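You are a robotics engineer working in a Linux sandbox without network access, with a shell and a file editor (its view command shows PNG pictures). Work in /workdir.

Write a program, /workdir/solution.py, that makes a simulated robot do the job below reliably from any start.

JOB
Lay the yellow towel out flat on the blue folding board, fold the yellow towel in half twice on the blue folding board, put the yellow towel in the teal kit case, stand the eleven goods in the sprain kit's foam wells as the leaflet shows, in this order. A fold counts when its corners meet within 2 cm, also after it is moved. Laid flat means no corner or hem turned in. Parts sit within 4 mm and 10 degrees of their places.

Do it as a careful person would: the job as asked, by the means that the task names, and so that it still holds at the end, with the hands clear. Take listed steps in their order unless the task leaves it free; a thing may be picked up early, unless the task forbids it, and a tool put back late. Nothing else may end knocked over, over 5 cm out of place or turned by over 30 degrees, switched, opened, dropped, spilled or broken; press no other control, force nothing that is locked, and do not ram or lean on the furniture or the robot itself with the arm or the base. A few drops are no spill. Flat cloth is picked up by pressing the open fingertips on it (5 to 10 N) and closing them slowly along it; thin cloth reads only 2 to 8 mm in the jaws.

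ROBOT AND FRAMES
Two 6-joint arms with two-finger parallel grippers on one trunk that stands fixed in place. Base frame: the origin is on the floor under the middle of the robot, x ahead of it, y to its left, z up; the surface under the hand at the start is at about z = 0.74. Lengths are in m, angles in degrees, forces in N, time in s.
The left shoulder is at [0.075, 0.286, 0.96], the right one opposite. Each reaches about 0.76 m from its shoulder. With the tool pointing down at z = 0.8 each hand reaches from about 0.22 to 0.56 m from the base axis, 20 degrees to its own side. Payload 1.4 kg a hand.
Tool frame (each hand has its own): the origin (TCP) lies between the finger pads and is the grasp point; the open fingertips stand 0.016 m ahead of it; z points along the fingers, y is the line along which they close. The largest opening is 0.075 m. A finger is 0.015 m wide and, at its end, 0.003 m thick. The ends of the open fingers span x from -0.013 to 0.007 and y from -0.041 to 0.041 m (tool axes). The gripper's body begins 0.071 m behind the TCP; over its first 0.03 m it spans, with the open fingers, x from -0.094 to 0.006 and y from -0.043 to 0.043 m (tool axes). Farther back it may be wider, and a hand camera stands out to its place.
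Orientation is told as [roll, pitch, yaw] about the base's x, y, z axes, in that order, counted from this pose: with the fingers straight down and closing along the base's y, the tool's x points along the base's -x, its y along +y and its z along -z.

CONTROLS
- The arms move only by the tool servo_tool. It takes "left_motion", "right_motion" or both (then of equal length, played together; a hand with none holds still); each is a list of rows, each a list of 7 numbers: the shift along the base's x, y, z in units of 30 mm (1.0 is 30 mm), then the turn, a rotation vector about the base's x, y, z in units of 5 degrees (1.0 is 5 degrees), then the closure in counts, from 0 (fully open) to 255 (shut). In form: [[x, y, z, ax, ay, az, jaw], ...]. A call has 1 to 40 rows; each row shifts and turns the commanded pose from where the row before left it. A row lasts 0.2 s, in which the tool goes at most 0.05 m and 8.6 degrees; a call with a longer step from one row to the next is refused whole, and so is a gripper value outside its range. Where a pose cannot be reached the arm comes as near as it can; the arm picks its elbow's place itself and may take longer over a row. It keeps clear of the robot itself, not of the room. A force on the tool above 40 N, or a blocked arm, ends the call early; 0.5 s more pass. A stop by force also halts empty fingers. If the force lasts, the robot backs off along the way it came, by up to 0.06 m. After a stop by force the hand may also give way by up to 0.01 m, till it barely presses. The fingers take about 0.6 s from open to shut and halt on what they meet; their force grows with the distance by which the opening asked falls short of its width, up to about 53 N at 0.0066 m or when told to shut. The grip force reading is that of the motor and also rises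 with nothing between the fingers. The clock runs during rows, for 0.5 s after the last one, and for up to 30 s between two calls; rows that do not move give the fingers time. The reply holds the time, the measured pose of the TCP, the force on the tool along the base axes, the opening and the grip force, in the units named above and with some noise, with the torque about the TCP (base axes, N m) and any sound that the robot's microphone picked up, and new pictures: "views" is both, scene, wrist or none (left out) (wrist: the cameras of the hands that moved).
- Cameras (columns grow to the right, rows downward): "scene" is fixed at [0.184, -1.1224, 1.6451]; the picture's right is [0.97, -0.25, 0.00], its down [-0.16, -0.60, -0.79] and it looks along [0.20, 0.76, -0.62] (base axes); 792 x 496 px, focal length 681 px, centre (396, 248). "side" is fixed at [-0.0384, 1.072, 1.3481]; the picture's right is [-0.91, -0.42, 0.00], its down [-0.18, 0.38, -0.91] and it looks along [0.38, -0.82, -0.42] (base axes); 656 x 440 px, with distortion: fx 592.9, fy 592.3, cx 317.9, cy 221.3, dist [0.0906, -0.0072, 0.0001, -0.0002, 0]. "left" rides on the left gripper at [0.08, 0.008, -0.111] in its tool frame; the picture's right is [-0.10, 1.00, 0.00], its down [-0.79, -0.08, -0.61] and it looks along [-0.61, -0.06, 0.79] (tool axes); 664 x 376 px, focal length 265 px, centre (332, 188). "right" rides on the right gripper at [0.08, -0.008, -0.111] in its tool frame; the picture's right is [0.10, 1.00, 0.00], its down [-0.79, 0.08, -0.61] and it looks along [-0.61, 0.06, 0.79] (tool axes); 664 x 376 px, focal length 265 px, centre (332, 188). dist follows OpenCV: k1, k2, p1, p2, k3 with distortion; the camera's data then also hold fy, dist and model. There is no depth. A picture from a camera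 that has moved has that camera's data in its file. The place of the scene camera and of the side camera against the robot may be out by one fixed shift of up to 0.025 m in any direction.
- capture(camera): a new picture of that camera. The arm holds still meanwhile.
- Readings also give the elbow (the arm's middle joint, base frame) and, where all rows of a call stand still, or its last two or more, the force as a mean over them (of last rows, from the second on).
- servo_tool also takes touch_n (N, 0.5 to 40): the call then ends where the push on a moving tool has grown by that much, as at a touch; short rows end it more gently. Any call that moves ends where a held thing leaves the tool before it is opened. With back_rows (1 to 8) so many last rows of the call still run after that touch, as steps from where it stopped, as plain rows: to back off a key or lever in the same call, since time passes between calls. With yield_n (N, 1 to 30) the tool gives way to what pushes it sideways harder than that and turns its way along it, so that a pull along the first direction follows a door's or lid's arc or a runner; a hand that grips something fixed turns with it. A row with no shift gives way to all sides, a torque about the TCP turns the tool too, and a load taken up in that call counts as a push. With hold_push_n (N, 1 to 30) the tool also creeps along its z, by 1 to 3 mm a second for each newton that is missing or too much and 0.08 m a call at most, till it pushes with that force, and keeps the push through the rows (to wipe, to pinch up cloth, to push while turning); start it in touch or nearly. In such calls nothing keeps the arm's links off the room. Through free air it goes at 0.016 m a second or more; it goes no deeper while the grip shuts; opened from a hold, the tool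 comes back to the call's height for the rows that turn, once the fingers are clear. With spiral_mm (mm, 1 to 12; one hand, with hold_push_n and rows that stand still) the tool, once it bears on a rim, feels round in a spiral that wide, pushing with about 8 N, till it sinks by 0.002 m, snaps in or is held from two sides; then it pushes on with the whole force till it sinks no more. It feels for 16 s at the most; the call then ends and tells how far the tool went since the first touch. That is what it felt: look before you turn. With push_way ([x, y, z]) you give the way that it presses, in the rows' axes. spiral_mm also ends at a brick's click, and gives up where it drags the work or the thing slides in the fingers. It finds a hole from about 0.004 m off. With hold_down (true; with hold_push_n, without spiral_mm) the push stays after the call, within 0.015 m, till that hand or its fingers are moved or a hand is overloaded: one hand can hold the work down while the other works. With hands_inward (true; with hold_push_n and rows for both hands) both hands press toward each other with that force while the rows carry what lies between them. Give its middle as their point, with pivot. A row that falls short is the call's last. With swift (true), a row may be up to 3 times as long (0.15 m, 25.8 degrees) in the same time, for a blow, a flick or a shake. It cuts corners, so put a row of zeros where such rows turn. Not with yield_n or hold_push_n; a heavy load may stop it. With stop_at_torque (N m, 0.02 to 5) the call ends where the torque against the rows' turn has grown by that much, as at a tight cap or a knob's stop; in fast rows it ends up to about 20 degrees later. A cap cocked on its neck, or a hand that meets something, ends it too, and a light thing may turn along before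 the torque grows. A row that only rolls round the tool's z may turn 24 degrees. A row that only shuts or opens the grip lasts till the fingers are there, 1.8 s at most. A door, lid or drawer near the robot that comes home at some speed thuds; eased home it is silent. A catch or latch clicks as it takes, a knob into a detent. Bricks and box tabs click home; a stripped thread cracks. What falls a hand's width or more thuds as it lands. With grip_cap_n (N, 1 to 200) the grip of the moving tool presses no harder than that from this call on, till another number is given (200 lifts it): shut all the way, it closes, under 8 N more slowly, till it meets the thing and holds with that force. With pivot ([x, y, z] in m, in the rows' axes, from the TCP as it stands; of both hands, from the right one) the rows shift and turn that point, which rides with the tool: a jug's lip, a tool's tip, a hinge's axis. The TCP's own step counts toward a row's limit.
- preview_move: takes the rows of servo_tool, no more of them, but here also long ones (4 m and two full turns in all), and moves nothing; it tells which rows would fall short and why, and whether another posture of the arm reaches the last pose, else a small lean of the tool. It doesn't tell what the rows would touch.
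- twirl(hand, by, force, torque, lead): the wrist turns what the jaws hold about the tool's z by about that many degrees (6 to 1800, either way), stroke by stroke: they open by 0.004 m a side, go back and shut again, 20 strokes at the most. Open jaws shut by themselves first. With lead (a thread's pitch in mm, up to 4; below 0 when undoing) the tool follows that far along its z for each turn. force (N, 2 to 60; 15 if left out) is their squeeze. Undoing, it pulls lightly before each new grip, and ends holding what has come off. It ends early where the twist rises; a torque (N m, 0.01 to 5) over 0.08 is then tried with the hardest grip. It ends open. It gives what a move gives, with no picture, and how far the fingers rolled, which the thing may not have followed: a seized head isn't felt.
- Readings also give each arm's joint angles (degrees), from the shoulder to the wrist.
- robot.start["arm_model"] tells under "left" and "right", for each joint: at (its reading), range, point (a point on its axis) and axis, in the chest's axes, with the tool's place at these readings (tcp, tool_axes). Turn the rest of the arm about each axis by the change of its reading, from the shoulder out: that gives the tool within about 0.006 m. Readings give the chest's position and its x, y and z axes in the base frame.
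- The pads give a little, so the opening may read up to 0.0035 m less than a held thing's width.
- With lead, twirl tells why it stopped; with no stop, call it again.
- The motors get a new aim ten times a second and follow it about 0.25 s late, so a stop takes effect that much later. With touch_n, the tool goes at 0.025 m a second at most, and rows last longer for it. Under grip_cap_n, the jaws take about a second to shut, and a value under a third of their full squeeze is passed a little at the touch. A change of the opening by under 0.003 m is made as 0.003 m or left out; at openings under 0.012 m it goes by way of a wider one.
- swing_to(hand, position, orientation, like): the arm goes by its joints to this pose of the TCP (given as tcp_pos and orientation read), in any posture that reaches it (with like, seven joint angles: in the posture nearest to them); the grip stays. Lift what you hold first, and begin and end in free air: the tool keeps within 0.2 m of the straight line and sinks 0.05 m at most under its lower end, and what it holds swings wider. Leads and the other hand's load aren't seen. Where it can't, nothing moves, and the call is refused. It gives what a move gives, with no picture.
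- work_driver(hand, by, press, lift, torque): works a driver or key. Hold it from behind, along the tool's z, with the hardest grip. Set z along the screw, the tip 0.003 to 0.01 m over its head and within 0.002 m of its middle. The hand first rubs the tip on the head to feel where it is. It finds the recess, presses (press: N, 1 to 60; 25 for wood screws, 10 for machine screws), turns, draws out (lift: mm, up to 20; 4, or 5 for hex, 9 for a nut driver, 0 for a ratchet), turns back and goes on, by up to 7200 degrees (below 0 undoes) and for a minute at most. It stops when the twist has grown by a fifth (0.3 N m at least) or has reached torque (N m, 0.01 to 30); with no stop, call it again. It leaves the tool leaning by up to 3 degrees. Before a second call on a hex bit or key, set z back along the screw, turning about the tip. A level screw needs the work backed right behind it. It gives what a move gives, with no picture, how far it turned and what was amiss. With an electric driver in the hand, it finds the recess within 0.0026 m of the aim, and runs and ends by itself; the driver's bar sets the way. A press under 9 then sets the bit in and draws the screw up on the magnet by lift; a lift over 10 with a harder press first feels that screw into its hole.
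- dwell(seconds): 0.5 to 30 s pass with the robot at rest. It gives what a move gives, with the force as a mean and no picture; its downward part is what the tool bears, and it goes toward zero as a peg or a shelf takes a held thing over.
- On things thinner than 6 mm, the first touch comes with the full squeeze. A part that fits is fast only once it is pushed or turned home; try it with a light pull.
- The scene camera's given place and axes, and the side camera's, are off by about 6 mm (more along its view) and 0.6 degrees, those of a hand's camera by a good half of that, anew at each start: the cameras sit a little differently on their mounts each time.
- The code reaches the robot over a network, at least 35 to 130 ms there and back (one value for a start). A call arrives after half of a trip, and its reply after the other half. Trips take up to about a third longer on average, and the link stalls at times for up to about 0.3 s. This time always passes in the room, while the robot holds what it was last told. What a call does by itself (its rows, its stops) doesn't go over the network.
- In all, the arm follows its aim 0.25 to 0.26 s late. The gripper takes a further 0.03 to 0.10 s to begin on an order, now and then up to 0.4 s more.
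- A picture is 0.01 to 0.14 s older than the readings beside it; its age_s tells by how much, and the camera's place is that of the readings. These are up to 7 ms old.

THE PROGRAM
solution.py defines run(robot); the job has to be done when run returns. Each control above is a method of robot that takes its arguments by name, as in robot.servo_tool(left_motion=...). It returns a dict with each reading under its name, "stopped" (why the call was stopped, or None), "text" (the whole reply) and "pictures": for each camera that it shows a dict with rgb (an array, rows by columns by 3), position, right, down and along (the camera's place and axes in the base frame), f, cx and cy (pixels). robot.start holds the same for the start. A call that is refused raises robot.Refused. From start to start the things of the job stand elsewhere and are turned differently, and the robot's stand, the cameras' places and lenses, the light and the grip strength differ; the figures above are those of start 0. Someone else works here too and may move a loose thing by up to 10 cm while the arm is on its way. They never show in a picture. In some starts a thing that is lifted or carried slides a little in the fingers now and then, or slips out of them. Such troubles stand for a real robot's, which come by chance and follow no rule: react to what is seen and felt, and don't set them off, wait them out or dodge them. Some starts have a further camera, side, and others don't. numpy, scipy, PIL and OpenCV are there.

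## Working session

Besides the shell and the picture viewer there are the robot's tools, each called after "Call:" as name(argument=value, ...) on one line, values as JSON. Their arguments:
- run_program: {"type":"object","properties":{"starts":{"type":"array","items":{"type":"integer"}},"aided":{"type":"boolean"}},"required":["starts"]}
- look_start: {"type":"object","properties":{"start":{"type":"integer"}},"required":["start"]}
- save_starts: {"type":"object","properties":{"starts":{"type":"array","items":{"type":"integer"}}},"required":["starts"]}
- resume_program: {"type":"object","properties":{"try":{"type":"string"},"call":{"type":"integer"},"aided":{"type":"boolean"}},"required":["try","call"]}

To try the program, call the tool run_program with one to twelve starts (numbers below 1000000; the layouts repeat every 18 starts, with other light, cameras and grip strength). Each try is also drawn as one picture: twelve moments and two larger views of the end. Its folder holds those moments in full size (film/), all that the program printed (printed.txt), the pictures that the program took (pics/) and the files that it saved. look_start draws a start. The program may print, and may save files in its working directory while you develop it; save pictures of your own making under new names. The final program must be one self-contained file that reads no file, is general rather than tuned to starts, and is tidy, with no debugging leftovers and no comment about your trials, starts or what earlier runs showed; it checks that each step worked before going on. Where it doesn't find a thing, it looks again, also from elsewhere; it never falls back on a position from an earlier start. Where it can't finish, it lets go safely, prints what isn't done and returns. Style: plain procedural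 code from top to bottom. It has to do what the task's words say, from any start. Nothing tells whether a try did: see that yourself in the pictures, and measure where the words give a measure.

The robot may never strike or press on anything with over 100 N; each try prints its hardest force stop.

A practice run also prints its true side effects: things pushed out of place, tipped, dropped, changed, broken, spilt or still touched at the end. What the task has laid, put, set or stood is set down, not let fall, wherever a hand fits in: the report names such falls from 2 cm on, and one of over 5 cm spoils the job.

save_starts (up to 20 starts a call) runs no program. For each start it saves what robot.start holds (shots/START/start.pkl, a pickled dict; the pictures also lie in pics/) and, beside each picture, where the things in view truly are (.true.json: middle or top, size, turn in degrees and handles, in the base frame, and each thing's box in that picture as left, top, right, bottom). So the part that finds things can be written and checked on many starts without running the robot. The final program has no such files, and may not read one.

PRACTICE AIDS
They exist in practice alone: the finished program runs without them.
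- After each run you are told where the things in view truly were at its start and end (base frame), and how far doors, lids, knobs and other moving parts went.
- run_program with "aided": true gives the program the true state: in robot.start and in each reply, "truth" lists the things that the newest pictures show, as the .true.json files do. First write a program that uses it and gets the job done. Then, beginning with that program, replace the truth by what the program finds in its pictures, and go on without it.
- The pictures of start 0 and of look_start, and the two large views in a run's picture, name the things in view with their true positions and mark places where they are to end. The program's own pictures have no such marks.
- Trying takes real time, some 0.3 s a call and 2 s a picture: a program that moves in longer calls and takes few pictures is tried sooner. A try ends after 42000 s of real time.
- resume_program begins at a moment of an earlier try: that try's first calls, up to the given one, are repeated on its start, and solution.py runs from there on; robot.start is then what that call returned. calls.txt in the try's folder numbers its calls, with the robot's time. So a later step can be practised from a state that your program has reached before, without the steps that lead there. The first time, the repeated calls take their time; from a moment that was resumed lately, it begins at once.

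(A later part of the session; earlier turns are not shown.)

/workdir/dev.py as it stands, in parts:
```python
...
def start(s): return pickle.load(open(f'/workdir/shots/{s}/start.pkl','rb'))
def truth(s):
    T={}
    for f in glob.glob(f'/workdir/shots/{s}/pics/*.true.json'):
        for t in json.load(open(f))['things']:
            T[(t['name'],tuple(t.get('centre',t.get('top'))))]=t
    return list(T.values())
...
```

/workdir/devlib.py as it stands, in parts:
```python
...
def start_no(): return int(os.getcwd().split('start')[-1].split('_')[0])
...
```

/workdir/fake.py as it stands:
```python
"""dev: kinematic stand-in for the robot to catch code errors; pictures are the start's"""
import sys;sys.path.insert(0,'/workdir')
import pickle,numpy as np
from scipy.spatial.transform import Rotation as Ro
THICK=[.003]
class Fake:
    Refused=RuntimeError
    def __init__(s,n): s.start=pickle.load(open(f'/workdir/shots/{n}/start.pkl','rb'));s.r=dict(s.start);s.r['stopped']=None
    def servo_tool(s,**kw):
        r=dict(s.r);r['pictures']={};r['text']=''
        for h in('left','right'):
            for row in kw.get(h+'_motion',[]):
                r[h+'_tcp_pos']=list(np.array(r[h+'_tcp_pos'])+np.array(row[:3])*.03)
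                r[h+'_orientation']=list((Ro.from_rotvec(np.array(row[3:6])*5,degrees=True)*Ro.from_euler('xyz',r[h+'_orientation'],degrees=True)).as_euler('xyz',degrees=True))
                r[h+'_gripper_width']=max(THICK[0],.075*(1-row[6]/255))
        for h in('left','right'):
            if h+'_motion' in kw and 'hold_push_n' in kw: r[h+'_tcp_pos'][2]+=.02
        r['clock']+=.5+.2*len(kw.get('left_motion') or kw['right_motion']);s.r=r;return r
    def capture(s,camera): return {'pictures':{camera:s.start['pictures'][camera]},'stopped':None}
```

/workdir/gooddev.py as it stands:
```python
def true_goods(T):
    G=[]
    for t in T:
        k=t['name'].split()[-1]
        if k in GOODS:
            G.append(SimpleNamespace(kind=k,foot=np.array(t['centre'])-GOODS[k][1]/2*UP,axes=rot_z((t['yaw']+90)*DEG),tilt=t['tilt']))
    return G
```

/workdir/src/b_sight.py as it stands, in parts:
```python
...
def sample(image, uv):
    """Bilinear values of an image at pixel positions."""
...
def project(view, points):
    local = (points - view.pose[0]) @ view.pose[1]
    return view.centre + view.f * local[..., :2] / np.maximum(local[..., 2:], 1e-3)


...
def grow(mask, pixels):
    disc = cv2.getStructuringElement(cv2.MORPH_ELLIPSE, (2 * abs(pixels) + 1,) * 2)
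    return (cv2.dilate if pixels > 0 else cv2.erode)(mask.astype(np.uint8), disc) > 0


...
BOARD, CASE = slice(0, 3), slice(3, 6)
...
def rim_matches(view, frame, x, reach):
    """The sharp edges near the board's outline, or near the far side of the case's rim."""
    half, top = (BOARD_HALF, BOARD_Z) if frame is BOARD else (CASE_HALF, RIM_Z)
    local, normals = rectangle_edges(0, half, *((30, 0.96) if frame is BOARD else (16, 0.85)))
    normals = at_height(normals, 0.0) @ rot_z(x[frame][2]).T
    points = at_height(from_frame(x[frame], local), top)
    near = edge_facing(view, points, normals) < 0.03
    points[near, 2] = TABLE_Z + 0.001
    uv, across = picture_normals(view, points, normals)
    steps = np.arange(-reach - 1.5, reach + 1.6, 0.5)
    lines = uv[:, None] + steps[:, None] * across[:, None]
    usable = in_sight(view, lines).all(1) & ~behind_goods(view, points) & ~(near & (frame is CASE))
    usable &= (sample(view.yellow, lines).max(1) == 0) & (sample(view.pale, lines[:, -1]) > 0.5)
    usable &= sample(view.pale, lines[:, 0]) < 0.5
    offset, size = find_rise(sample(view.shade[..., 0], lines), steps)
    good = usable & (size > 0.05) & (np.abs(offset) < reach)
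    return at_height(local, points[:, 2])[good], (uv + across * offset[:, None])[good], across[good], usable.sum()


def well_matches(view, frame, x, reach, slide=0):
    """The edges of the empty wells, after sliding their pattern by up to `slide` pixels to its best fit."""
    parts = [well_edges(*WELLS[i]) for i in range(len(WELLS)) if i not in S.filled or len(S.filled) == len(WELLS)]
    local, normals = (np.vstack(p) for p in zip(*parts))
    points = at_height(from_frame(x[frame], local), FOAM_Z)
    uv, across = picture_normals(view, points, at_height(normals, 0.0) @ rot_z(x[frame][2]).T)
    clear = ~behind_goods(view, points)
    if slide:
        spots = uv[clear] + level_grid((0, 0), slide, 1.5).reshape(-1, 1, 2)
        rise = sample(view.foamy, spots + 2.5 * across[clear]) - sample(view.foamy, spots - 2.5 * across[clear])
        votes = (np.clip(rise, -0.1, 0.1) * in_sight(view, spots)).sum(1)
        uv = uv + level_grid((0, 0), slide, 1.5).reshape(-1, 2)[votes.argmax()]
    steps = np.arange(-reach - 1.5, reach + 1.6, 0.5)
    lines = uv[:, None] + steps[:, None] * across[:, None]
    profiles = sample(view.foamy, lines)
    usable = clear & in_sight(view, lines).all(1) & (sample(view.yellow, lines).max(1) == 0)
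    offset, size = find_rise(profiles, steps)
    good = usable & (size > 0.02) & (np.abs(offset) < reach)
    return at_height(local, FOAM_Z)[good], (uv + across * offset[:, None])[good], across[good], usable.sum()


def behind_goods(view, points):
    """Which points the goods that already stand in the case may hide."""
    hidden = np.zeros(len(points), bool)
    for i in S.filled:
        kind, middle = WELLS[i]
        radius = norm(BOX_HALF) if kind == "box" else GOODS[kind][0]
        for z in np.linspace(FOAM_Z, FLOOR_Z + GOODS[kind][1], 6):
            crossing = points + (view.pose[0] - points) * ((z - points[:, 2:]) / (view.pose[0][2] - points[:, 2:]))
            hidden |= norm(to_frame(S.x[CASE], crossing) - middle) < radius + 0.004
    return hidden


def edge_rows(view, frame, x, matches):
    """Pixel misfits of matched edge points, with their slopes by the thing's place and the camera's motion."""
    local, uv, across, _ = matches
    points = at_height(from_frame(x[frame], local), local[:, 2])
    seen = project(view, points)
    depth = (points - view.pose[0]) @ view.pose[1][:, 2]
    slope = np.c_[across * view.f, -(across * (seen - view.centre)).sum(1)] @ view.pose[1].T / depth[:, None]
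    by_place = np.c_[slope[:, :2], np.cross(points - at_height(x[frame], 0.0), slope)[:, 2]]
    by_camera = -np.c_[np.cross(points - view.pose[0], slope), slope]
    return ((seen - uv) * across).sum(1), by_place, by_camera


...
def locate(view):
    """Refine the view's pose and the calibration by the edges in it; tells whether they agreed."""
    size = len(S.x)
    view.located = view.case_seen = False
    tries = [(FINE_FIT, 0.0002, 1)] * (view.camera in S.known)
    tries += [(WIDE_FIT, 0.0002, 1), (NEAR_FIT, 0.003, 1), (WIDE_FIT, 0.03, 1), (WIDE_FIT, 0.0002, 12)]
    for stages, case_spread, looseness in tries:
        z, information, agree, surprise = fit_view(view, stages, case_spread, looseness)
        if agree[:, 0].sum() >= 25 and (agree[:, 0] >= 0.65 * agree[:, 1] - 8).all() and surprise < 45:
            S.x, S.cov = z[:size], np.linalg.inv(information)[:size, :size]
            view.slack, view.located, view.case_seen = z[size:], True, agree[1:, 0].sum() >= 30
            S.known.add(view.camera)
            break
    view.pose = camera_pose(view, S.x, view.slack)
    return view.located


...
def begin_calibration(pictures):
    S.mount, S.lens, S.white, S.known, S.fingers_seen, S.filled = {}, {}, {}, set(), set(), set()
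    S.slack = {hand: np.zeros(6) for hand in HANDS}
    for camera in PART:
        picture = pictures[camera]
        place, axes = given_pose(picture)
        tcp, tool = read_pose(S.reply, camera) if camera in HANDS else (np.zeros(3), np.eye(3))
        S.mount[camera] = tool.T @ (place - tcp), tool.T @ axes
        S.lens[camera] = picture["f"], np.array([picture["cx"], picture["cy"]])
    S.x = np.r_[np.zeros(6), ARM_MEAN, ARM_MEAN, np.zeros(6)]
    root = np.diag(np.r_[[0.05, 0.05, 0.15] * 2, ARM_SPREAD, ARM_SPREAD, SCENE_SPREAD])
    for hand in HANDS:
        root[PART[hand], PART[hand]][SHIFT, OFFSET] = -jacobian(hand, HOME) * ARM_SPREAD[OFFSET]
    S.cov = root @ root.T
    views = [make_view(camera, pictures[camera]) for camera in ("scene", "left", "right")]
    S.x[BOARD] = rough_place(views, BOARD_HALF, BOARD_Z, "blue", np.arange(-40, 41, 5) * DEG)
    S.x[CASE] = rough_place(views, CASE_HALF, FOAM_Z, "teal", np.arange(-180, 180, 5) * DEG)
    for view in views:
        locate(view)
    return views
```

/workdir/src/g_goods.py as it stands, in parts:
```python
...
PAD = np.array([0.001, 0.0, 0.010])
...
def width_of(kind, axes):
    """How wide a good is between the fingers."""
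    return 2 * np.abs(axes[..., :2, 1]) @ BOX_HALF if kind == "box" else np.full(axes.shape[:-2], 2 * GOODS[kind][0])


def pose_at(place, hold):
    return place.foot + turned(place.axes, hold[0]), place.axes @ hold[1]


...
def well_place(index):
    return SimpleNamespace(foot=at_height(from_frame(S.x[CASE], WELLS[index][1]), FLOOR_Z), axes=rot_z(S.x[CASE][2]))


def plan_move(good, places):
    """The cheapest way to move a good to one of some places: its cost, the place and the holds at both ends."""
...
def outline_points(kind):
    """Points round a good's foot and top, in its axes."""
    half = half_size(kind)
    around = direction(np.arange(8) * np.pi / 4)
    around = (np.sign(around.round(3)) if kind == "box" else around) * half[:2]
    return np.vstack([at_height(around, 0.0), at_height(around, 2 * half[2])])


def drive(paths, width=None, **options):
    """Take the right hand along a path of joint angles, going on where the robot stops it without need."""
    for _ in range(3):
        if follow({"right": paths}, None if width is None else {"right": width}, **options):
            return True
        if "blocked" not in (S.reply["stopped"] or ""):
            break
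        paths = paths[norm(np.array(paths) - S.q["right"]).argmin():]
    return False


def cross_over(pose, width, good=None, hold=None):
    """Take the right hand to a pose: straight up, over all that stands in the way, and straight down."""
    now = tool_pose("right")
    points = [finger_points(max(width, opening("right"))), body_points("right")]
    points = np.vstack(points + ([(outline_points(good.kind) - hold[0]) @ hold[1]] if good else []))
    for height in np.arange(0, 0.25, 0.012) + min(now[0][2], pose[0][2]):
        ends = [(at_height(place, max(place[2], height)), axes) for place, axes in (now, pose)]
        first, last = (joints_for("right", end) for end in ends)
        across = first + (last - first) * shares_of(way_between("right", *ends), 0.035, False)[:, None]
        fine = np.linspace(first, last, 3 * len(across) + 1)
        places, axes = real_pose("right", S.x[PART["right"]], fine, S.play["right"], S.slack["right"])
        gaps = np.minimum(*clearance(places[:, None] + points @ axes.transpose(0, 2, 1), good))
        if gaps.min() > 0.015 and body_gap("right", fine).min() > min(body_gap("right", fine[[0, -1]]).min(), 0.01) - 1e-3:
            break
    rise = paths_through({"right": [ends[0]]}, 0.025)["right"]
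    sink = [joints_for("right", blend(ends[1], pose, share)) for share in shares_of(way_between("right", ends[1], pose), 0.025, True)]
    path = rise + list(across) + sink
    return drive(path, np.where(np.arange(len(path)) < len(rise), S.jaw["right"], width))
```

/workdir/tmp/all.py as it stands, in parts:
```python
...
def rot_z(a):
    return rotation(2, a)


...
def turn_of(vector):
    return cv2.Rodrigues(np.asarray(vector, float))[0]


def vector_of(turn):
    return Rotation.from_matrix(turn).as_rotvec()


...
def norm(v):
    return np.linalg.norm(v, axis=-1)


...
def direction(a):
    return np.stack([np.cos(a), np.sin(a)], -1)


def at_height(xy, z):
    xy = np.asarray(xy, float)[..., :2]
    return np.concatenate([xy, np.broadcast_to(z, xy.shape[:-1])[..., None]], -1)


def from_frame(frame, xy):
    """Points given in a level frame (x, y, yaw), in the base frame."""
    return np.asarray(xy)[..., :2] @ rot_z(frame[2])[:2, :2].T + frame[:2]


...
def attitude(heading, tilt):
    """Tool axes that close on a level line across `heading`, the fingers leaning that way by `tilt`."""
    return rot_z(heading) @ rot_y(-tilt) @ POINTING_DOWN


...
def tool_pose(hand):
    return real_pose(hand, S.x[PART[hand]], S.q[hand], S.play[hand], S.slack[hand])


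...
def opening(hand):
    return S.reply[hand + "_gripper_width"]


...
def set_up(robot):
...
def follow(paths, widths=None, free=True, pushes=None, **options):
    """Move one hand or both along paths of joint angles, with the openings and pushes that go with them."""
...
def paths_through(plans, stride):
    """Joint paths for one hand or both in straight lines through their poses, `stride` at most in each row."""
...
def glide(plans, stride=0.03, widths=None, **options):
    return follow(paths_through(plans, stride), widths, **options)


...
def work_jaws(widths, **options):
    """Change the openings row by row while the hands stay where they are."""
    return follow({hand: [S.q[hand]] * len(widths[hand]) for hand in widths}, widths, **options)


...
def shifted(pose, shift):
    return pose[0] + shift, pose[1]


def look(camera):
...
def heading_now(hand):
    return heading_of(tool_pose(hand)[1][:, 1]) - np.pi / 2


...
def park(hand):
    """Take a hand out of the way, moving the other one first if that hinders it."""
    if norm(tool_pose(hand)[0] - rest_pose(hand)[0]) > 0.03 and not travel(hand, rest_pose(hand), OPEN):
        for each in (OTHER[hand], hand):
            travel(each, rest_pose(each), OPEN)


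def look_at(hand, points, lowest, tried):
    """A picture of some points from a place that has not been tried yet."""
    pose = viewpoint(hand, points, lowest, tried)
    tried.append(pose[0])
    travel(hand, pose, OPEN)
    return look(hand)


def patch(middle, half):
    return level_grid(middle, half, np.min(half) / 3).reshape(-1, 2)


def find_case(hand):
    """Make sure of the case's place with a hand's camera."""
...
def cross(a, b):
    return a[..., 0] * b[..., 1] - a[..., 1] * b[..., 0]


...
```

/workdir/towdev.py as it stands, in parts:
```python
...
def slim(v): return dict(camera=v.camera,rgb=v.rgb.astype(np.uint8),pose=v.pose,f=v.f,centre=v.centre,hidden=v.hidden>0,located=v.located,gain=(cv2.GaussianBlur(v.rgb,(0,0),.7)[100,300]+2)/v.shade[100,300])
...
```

```bash
cd /workdir && python3 - <<'E'
t=open('src/b_sight.py').read()
a=t.index('def behind_goods');b=t.index('def edge_rows')
t=t[:a]+'''def silhouette(view, good):
    """The pixels that a good covers, or would cover if nothing stood before it."""
    points = good.foot + outline_points(good.kind) @ good.axes.T
    mask = np.zeros(view.rgb.shape[:2], np.uint8)
    if ((points - view.pose[0]) @ view.pose[1][:, 2]).min() > 0.01:
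        cv2.fillConvexPoly(mask, cv2.convexHull((16 * project(view, points) - 8).astype(np.int32)), 1, shift=4)
    return mask > 0


'''+t[b:]
t=t.replace("~behind_goods(view, points) & ~(near","(sample(view.covered, uv) == 0) & ~(near").replace("clear = ~behind_goods(view, points)","clear = sample(view.covered, uv) == 0")
t=t.replace('''    view.located = view.case_seen = False
''','''    view.located = view.case_seen = False
    view.covered = grow(sum((silhouette(view, good) for good in S.goods), view.hidden) > 0, 5).astype(np.float32)
''')
t=t.replace("    S.slack = {hand: np.zeros(6) for hand in HANDS}\n","    S.slack, S.goods = {hand: np.zeros(6) for hand in HANDS}, []\n")
open('src/b_sight.py','w').write(t)
t=open('src/g_goods.py').read()
t=t.replace('''    around = direction(np.arange(8) * np.pi / 4)
    around = (np.sign(around.round(3)) if kind == "box" else around) * half[:2]
''','''    around = direction(np.arange(16) * np.pi / 8)
    around = around / (np.abs(around).max(1, keepdims=True) if kind == "box" else 1) * half[:2]
''')
open('src/g_goods.py','w').write(t)
E
cat >> gooddev.py <<'E'
import re
def T_case(): return [t for t in S.robot.truth if t['name']=='teal kit case' and 'centre' in t]
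def mine(p): return at_height(from_frame(np.r_[S.x[CASE][:2],S.x[BOARD][2]],np.array(p[:2])-DEVG.case),p[2])
DEVG=SimpleNamespace(n=0)
def rec(view,tag,**k):
    DEVG.n+=1
    if T_case(): DEVG.case=np.array(T_case()[0]['centre'][:2])
    pickle.dump(dict(view=slim(view),tag=tag,T=S.robot.truth,x=S.x,goods=S.goods,tool=tool_pose('right'),width=opening('right'),filled=S.filled,case_seen=view.case_seen,**k),open('g%03d.pkl'%DEVG.n,'wb'));return view
def true_of(good):
    c=good.foot+good.axes[:,2]*GOODS[good.kind][1]/2
    T=[t for t in S.robot.truth if t['name'].endswith(good.kind) and norm(mine(t['centre'])-c)<.03]
    return min(T,key=lambda t:norm(mine(t['centre'])-c)) if T else None
def carried(good,hold):
    p,a=tool_pose('right');good.axes=a@hold[1].T;good.foot=p-good.axes@hold[0]
def mm(v): return str((np.asarray(v)*1000).round(1).tolist()).replace(', ',',')
def probe():
    out=[]
    for hd in(0,45,90,-45,-90):
        for tl in(-40,-20,0,20):
            for z in(.76,.78,.83,.88):
                for jaw in((0,255) if hd==0 else (0,)):
                    a=S.aim['right'];ax=attitude(hd*DEG,tl*DEG);x0=.34 if tl<=0 else .4
                    rows=[[*(np.array([x0,-.27,z])-a[0])/.03,*vector_of(ax@a[1].T)/(5*DEG),jaw]]+[[-.2 if tl<=0 else -.25,0,0,0,0,0,jaw]]*32
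                    try: r=S.robot.preview_move(right_motion=rows)['text']
                    except Exception as e: r='REF'+str(e)
                    out.append((hd,tl,z,jaw,r))
    pickle.dump(out,open('probe.pkl','wb'))
def experiment(s):
    import dev
    rng=np.random.default_rng(s);T=dev.truth(s%18);DEVG.case=np.array([t for t in T if t['name']=='teal kit case' and 'centre' in t][0]['centre'][:2])
    park('left');rec(find_case('right'),'case')
    for c in((.3,-.36),(.52,-.4),(.62,-.2)): rec(look_at('right',at_height(patch(c,.13),TABLE_Z+.03),.92,[]),'survey')
    rec(look('scene'),'scene')
    if s==3: probe()
    S.goods=true_goods(T)
    for g in S.goods: g.foot=mine(g.foot);g.axes=rot_z(S.x[BOARD][2])@g.axes
    cap=(10,15,22,35)[EXP.index(s)//3];method=('spiral','lean','plain')[EXP.index(s)%3];P('start',s,method,'cap',cap)
    for i,(kind,_) in enumerate(WELLS):
        if time.time()-S.robot.t0>35*60: break
        plans=[]
        for g in S.goods:
            if g.kind==kind and not hasattr(g,'well'):
                S.farthest=max(S.x[BOARD][0]+BOARD_HALF[0]+.02,g.foot[0]+.03);plans.append(plan_move(g,[well_place(i)]))
        plan=min(plans,key=lambda p:p.cost)
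        if plan.cost>99: P(kind,'no plan');continue
        g=plan.good;g.well=i;S.farthest=max(S.x[BOARD][0]+BOARD_HALF[0]+.02,g.foot[0]+.03);w=float(width_of(kind,plan.take[1]));R,H=GOODS[kind]
        L=['%s t%d c%d'%(kind[:3],np.arccos(-plan.take[1][2,2])/DEG,S.robot.n)]
        pose=pose_at(g,plan.take);up=H-(plan.take[0]+plan.take[1]@PAD)[2]+.02
        ok=cross_over(shifted(pose,up*UP),w+.012);rec(look('right'),'above',kind=kind,target=g)
        t=true_of(g)
        if t: g.foot=at_height(mine(t['centre']),TABLE_Z)
        pose=pose_at(g,plan.take);glide({'right':[shifted(pose,(up-.01)*UP),pose]},.012);L.append('at'+mm(tool_pose('right')[0]-pose[0]))
        work_jaws({'right':[0,0]},grip_cap_n=cap,free=False);L.append('w%.1f f%d'%(opening('right')*1000,S.reply['right_finger_force']))
        p,a=tool_pose('right');hold=(g.axes.T@(p-g.foot),g.axes.T@a);hold=(hold[0]-plan.take[1][:,1]*((hold[0]-plan.take[0])@plan.take[1][:,1]),hold[1])
        turn=plan.leave[1]@plan.take[1].T;hold=(turn@hold[0],turn@hold[1])
        def at(off,z,lean=np.eye(3)):
            wp=well_place(i);return pose_at(SimpleNamespace(foot=at_height(wp.foot[:2]+off,z),axes=lean@wp.axes),hold)
        ok=cross_over(at(0,FOAM_Z+.012),0,g,hold)
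        if not ok: L.append('STOP %s %s'%(S.reply['stopped'],re.findall(r'out of reach[^\n]*',S.reply['text'])[:1]))
        carried(g,hold)
        if opening('right')<.004:
            P(*L,'LOST');S.goods.remove(g);rec(look('right'),'lost');rec(look('scene'),'lost');work_jaws({'right':[.04]*2});continue
        done=False
        for attempt in range(3):
            carried(g,hold);v=rec(look('right'),'well',kind=kind,target=g,well=i,hold=hold);carried(g,hold);t=true_of(g)
            if t is None: L.append('unseen');break
            e=mine(t['centre'])-g.foot-g.axes[:,2]*H/2;L.append('|loc%d%d hand%s tl%d'%(v.located,v.case_seen,mm(e),t['tilt']));hold=(hold[0]-g.axes.T@e,hold[1])
            if attempt==0 and s%2: rec(look('scene'),'wellscene',kind=kind,target=g,well=i,hold=hold)
            off=(0 if attempt else (.0,.002,.003,.0015)[(i+s)%4] if method!='plain' else (0,.001)[i%2])*direction(rng.uniform(0,7))
            def where(): carried(g,hold);return g.foot-at_height(well_place(i).foot,FOAM_Z)
            if method=='lean' and attempt==0:
                h=heading_now('right');d=direction(h-np.pi/2);al=(12 if R>.012 else 16)*DEG;ln=lambda f:turn_of(np.cross(UP,at_height(d,0.))*al*f)
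                Re=w/2
                glide({'right':[at(off-.003*d,FOAM_Z+.012,ln(1)),at(off-.003*d,FOAM_Z+Re*al+.002,ln(1))]},.012);L.append('off'+mm(off)+'pre'+mm(where()+at_height(.003*d,0.)))
                glide({'right':[at(off-.003*d,FOAM_Z-.002,ln(1)),at(off+.002*d,FOAM_Z-.005,ln(1)),at(off+.003*d,FOAM_Z-.008,ln(.3)),at(off+.001*d,FLOOR_Z,ln(0))]},.005,free=False)
            else:
                glide({'right':[at(off,FOAM_Z+.003)]},.005);L.append('off'+mm(off)+'pre'+mm(where()))
                glide({'right':[at(off,FOAM_Z-.007)]},.004,free=False)
                if method=='spiral' and attempt==0 and where()[2]>-.004:
                    L.append('rim'+mm(where()));t0=S.reply['clock'];work_jaws({'right':[0]*4},hold_push_n=8,push_way=[0,0,-1],spiral_mm=(6,10)[i%2],free=False)
                    L.append('%.0fs %s'%(S.reply['clock']-t0,S.reply['stopped']));open('spiral.txt','a').write(S.reply['text']+'\n\n')
            L.append('end'+mm(where())+(' F%s'%S.reply['right_force']).replace(', ',','))
            if where()[2]<-.0045:
                if where()[2]>-.011: glide({'right':[shifted(tool_pose('right'),(FLOOR_Z+.001-g.foot[2])*UP)]},.004,free=False);L.append('z%.1f'%(where()[2]*1000))
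                done=True;break
            rec(look('right'),'rim',kind=kind,target=g,well=i,hold=hold)
            if attempt<2: drive(paths_through({'right':[shifted(tool_pose('right'),.006*UP),at(0,FOAM_Z+.012)]},.006)['right'],free=False)
        work_jaws({'right':[w+.005]*3},free=False);wp=well_place(i);g.foot,g.axes=wp.foot,wp.axes;S.filled.add(i)
        drive(paths_through({'right':[shifted(tool_pose('right'),(up+.02)*UP)]},.012)['right']);rec(look('right'),'after',kind=kind,target=g,well=i);t=true_of(g)
        P(*L,'=>',done,t and (mm(mine(t['centre'])-wp.foot-H/2*UP),t['tilt']),'case',mm(DEVG.case),'t%d r%d'%(S.reply['clock'],(time.time()-S.robot.t0)/60))
    rec(look_at('right',at_height(from_frame(S.x[CASE],patch((.1,0),(.06,.11))),FOAM_Z),.9,[]),'final');park('right')
EXP=[0,1,2,3,4,6,7,9,10,14,16,17]
E
cat > solution.py <<'E'
import sys,os;sys.path.insert(0,'/workdir')
for f in ('lib','devlib','towdev','gooddev'): exec(open('/workdir/%s.py'%f).read())
def run(robot):
    robot=Rec(robot);set_up(robot);begin_calibration(robot.start['pictures'])
    try: experiment(start_no())
    except Exception: P(traceback.format_exc()[-700:])
E
cat > tmp/dryg.py <<'E'
import sys,os,numpy as np,cv2,time;sys.path.insert(0,'/workdir')
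import fake,dev
for s in map(int,sys.argv[1:]):
    os.makedirs(f'/workdir/tmp/runs/000_start{s}',exist_ok=True);os.chdir(f'/workdir/tmp/runs/000_start{s}')
    M={'__name__':'m'};exec(compile(open('/workdir/solution.py').read(),'solution.py','exec'),M);S=M['S']
    M['locate']=lambda v:setattr(v,'located',1) or setattr(v,'case_seen',1);fake.THICK[0]=.02
    f=fake.Fake(s);f.start['truth']=dev.truth(s);f.preview_move=lambda **k:{'text':''}
    M['true_of']=lambda g:dict(tilt=0,centre=M['at_height'](M['to_frame'](np.r_[S.x[3:5],S.x[2]],g.foot)+M['DEVG'].case,g.foot[2]+M['GOODS'][g.kind][1]/2))
    t0=time.time();M['run'](f);print(open('dev.txt').read(),time.time()-t0)
E
python3 tmp/dryg.py 3 1 | cut -c1-220
```

```text
start 3 spiral cap 15
ban t35 c106 at[-6.4,1.2,-6.1] w20.0 f0 |loc11 hand[-0.2,-0.2,0.0] tl0 off[1.2,0.8]pre[6.7,3.0,7.7] end[-2.4,-0.9,-10.8] F[-0.1,-0.5,0.3] z-16.3 => True ('[0.0,0.0,0.0]', 0) case [319.0,25.0] t32 r0
ban t32 c119 at[-1.9,-1.8,-2.1] w20.0 f0 |loc11 hand[-0.3,-0.2,0.0] tl0 off[-0.0,0.0]pre[4.1,1.3,14.4] end[-2.9,-1.9,-15.0] F[-0.1,-0.5,0.3] => True ('[0.0,0.0,0.0]', 0) case [319.0,25.0] t51 r0
jar t19 c131 at[-0.8,0.8,-3.6] w20.0 f0 |loc11 hand[-0.0,-0.1,0.0] tl0 off[1.6,-1.2]pre[8.7,-1.4,6.2] end[-1.2,-3.6,-10.1] F[-0.1,-0.5,0.3] z-15.6 => True ('[0.0,0.0,-0.0]', 0) case [319.0,25.0] t70 r0
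can t25 c144 at[-1.1,0.4,-2.8] w20.0 f0 |loc11 hand[-0.2,0.1,0.0] tl0 off[-1.8,-2.4]pre[3.9,-0.8,16.4] end[-2.8,-2.4,-8.1] F[-0.1,-0.5,0.3] z-13.5 => True ('[0.0,0.0,0.0]', 0) case [319.0,25.0] t88 r0
rol t27 c157 at[-1.9,1.3,-3.3] w20.0 f0 |loc11 hand[-0.3,-0.1,0.0] tl0 off[1.2,0.9]pre[5.5,3.5,15.7] end[-1.7,-0.8,-15.0] F[-0.1,-0.5,0.3] => True ('[0.0,0.0,-0.0]', 0) case [319.0,25.0] t107 r0
rol t0 c169 at[-2.4,-0.7,-5.7] w20.0 f0 |loc11 hand[-0.0,-0.3,0.0] tl0 off[-0.0,0.0]pre[4.3,2.3,14.2] end[-2.7,-1.8,-14.9] F[-0.1,-0.5,0.3] => True ('[0.0,0.0,-0.0]', 0) case [319.0,25.0] t134 r0
box t19 c182 at[-0.6,-2.5,-3.8] w20.0 f0 |loc11 hand[0.1,-0.0,0.0] tl0 off[-2.0,-0.4]pre[-2.8,-0.4,1.8] end[-1.6,-1.7,-7.6] F[-0.1,-0.5,0.3] z-13.0 => True ('[0.0,0.0,-0.0]', 0) case [319.0,25.0] t154 r0
via t19 c195 at[-1.0,1.7,-2.6] w20.0 f0 |loc11 hand[-0.4,-0.3,0.0] tl0 off[1.3,2.7]pre[6.7,4.1,14.6] end[-0.3,3.0,-9.6] F[-0.1,-0.5,0.3] z-15.1 => True ('[0.0,0.0,0.0]', 0) case [319.0,25.0] t174 r0
via t19 c208 at[-2.6,0.8,-6.3] w20.0 f0 |loc11 hand[-0.4,0.3,0.0] tl0 off[0.6,-1.4]pre[1.4,-3.4,1.3] end[1.4,-4.6,-8.8] F[-0.1,-0.5,0.3] z-14.3 => True ('[0.0,0.0,0.0]', 0) case [319.0,25.0] t193 r0
via t19 c221 at[-1.8,-1.7,-3.5] w20.0 f0 |loc11 hand[-0.2,-0.5,0.0] tl0 off[0.0,0.0]pre[-2.0,-1.0,0.8] end[-0.1,-2.2,-9.2] F[-0.1,-0.5,0.3] z-14.7 => True ('[0.0,0.0,0.0]', 0) case [319.0,25.0] t211 r0
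via t22 c234 at[-0.8,2.1,-3.9] w20.0 f0 |loc11 hand[0.1,-0.4,0.0] tl0 off[-1.8,0.8]pre[-3.0,1.5,3.0] end[-0.2,-2.2,-6.8] F[-0.1,-0.5,0.3] z-12.4 => True ('[0.0,0.0,0.0]', 0) case [319.0,25.0] t227 r0
 19.08049726486206
start 1 lean cap 10
ban t25 c10 at[-5.4,0.2,-6.4] w20.0 f0 |loc11 hand[-0.3,-0.1,0.0] tl0 off[-1.8,-0.9]pre[-1.9,-2.6,4.9] end[0.8,-2.2,-10.0] F[0.9,-0.5,0.4] z-13.9 => True ('[0.0,0.0,0.0]', 0) case [390.0,-111.0] t37 r0
ban t19 c23 at[-1.1,1.3,-2.9] w20.0 f0 |loc11 hand[0.0,-0.4,0.0] tl0 off[2.8,1.1]pre[3.0,0.5,5.5] end[8.8,1.4,-0.3] F[0.9,-0.5,0.4] |loc11 hand[0.7,0.3,0.0] tl0 off[0.0,0.0]pre[-1.2,-1.7,3.2] end[-0.0,-1.2,-7.2] F[0.9,-0
jar t19 c41 at[-0.1,2.6,-2.4] w20.0 f0 |loc11 hand[-0.5,0.1,0.0] tl0 off[1.4,0.5]pre[2.9,-1.2,4.5] end[7.3,-0.5,-1.1] F[0.9,-0.5,0.4] |loc11 hand[0.5,0.2,0.0] tl0 off[-0.0,0.0]pre[-1.4,-3.7,3.2] end[-1.3,-0.7,-7.0] F[0.9
can t19 c60 at[-1.3,1.0,-1.5] w20.0 f0 |loc11 hand[-0.6,0.5,0.0] tl0 off[-0.0,0.0]pre[-0.3,-0.8,4.6] end[3.1,-2.5,-9.6] F[0.9,-0.5,0.4] z-13.8 => True ('[0.0,-0.0,0.0]', 0) case [390.0,-111.0] t130 r0
rol t4 c73 at[-0.9,-2.1,-3.7] w20.0 f0 |loc11 hand[-0.1,-0.3,0.0] tl0 off[1.8,-0.9]pre[1.6,-2.4,4.1] end[2.6,-0.3,-8.7] F[0.9,-0.5,0.4] z-13.8 => True ('[0.0,0.0,-0.0]', 0) case [390.0,-111.0] t158 r0
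rol t4 c86 at[-2.7,-2.0,-1.3] w20.0 f0 |loc11 hand[-0.0,-0.0,0.0] tl0 off[-2.9,0.8]pre[-1.3,-1.9,5.1] end[3.4,3.4,-1.7] F[0.9,-0.5,0.4] |loc11 hand[0.4,0.0,0.0] tl0 off[-0.0,-0.0]pre[-1.8,-0.6,3.5] end[1.0,-3.4,-6.6] F[0
box t35 c105 at[-1.2,-1.1,-4.3] w20.0 f0 |loc11 hand[-0.1,-0.0,0.0] tl0 off[1.5,0.3]pre[0.1,1.8,5.7] end[5.2,0.1,-9.0] F[0.9,-0.5,0.4] z-13.0 => True ('[0.0,0.0,-0.0]', 0) case [390.0,-111.0] t221 r0
via t19 c118 at[-1.0,1.1,-3.6] w20.0 f0 |loc11 hand[-0.5,0.1,0.0] tl0 off[0.0,-0.0]pre[2.3,-1.2,3.2] end[6.5,2.2,-1.8] F[0.9,-0.5,0.4] |loc11 hand[0.8,0.2,0.0] tl0 off[-0.0,-0.0]pre[-2.2,-0.1,3.7] end[0.7,-1.0,-7.1] F[0.
via t27 c137 at[-1.8,3.9,-3.8] w20.0 f0 |loc11 hand[0.1,-0.4,0.0] tl0 off[-1.3,1.5]pre[-3.4,2.7,4.3] end[0.7,1.5,-9.9] F[0.9,-0.5,0.4] z-13.3 => True ('[0.0,0.0,0.0]', 0) case [390.0,-111.0] t290 r0
via t35 c150 at[-0.6,-1.9,-4.0] w20.0 f0 |loc11 hand[-0.0,0.0,0.0] tl0 off[2.2,-2.1]pre[1.9,-1.7,4.5] end[7.9,-1.6,-2.1] F[0.9,-0.5,0.4] |loc11 hand[0.8,0.2,0.0] tl0 off[-0.0,0.0]pre[-1.0,-3.6,2.7] end[-0.6,0.6,-7.0] F[0
via t50 c168 at[-1.2,1.9,-4.3] w20.0 f0 |loc11 hand[-0.0,-0.0,0.0] tl0 off[-1.5,-0.0]pre[-2.4,1.1,5.2] end[-1.5,-3.2,-14.0] F[0.9,-0.5,0.4] => True ('[0.0,0.0,0.0]', 0) case [390.0,-111.0] t341 r0
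 18.107004404067993
```

```bash
cd /workdir && python3 - <<'E'
t=open('src/g_goods.py').read()
a=t.index('def drive(');b=t.index('def cross_over')
t=t[:a]+'''def drive(path, widths=None, **options):
    """Take the right hand along a path of joint angles, going on where it only lags behind."""
    widths = np.broadcast_to(S.jaw["right"] if widths is None else widths, len(path))
    for _ in range(3):
        if follow({"right": path}, {"right": widths}, **options):
            return True
        if "blocked" not in (S.reply["stopped"] or ""):
            break
        reached = norm(np.array(path) - S.q["right"]).argmin()
        path, widths = path[reached:], widths[reached:]
    return False


'''+t[b:]
open('src/g_goods.py','w').write(t)
E
python3 tmp/dryg.py 0 | tail -2 | cut -c1-200
```

```text
via t19 c130 at[-1.5,1.6,-1.9] w20.0 f0 |loc11 hand[-0.3,-0.5,0.0] tl0 off[2.5,-1.6]pre[2.1,-4.5,1.4] end[1.5,-1.3,-9.0] F[-0.2,-0.4,0.5] z-14.4 => True ('[0.0,0.0,0.0]', 0) case [447.0,-149.0] t215 r
 19.461868047714233
```

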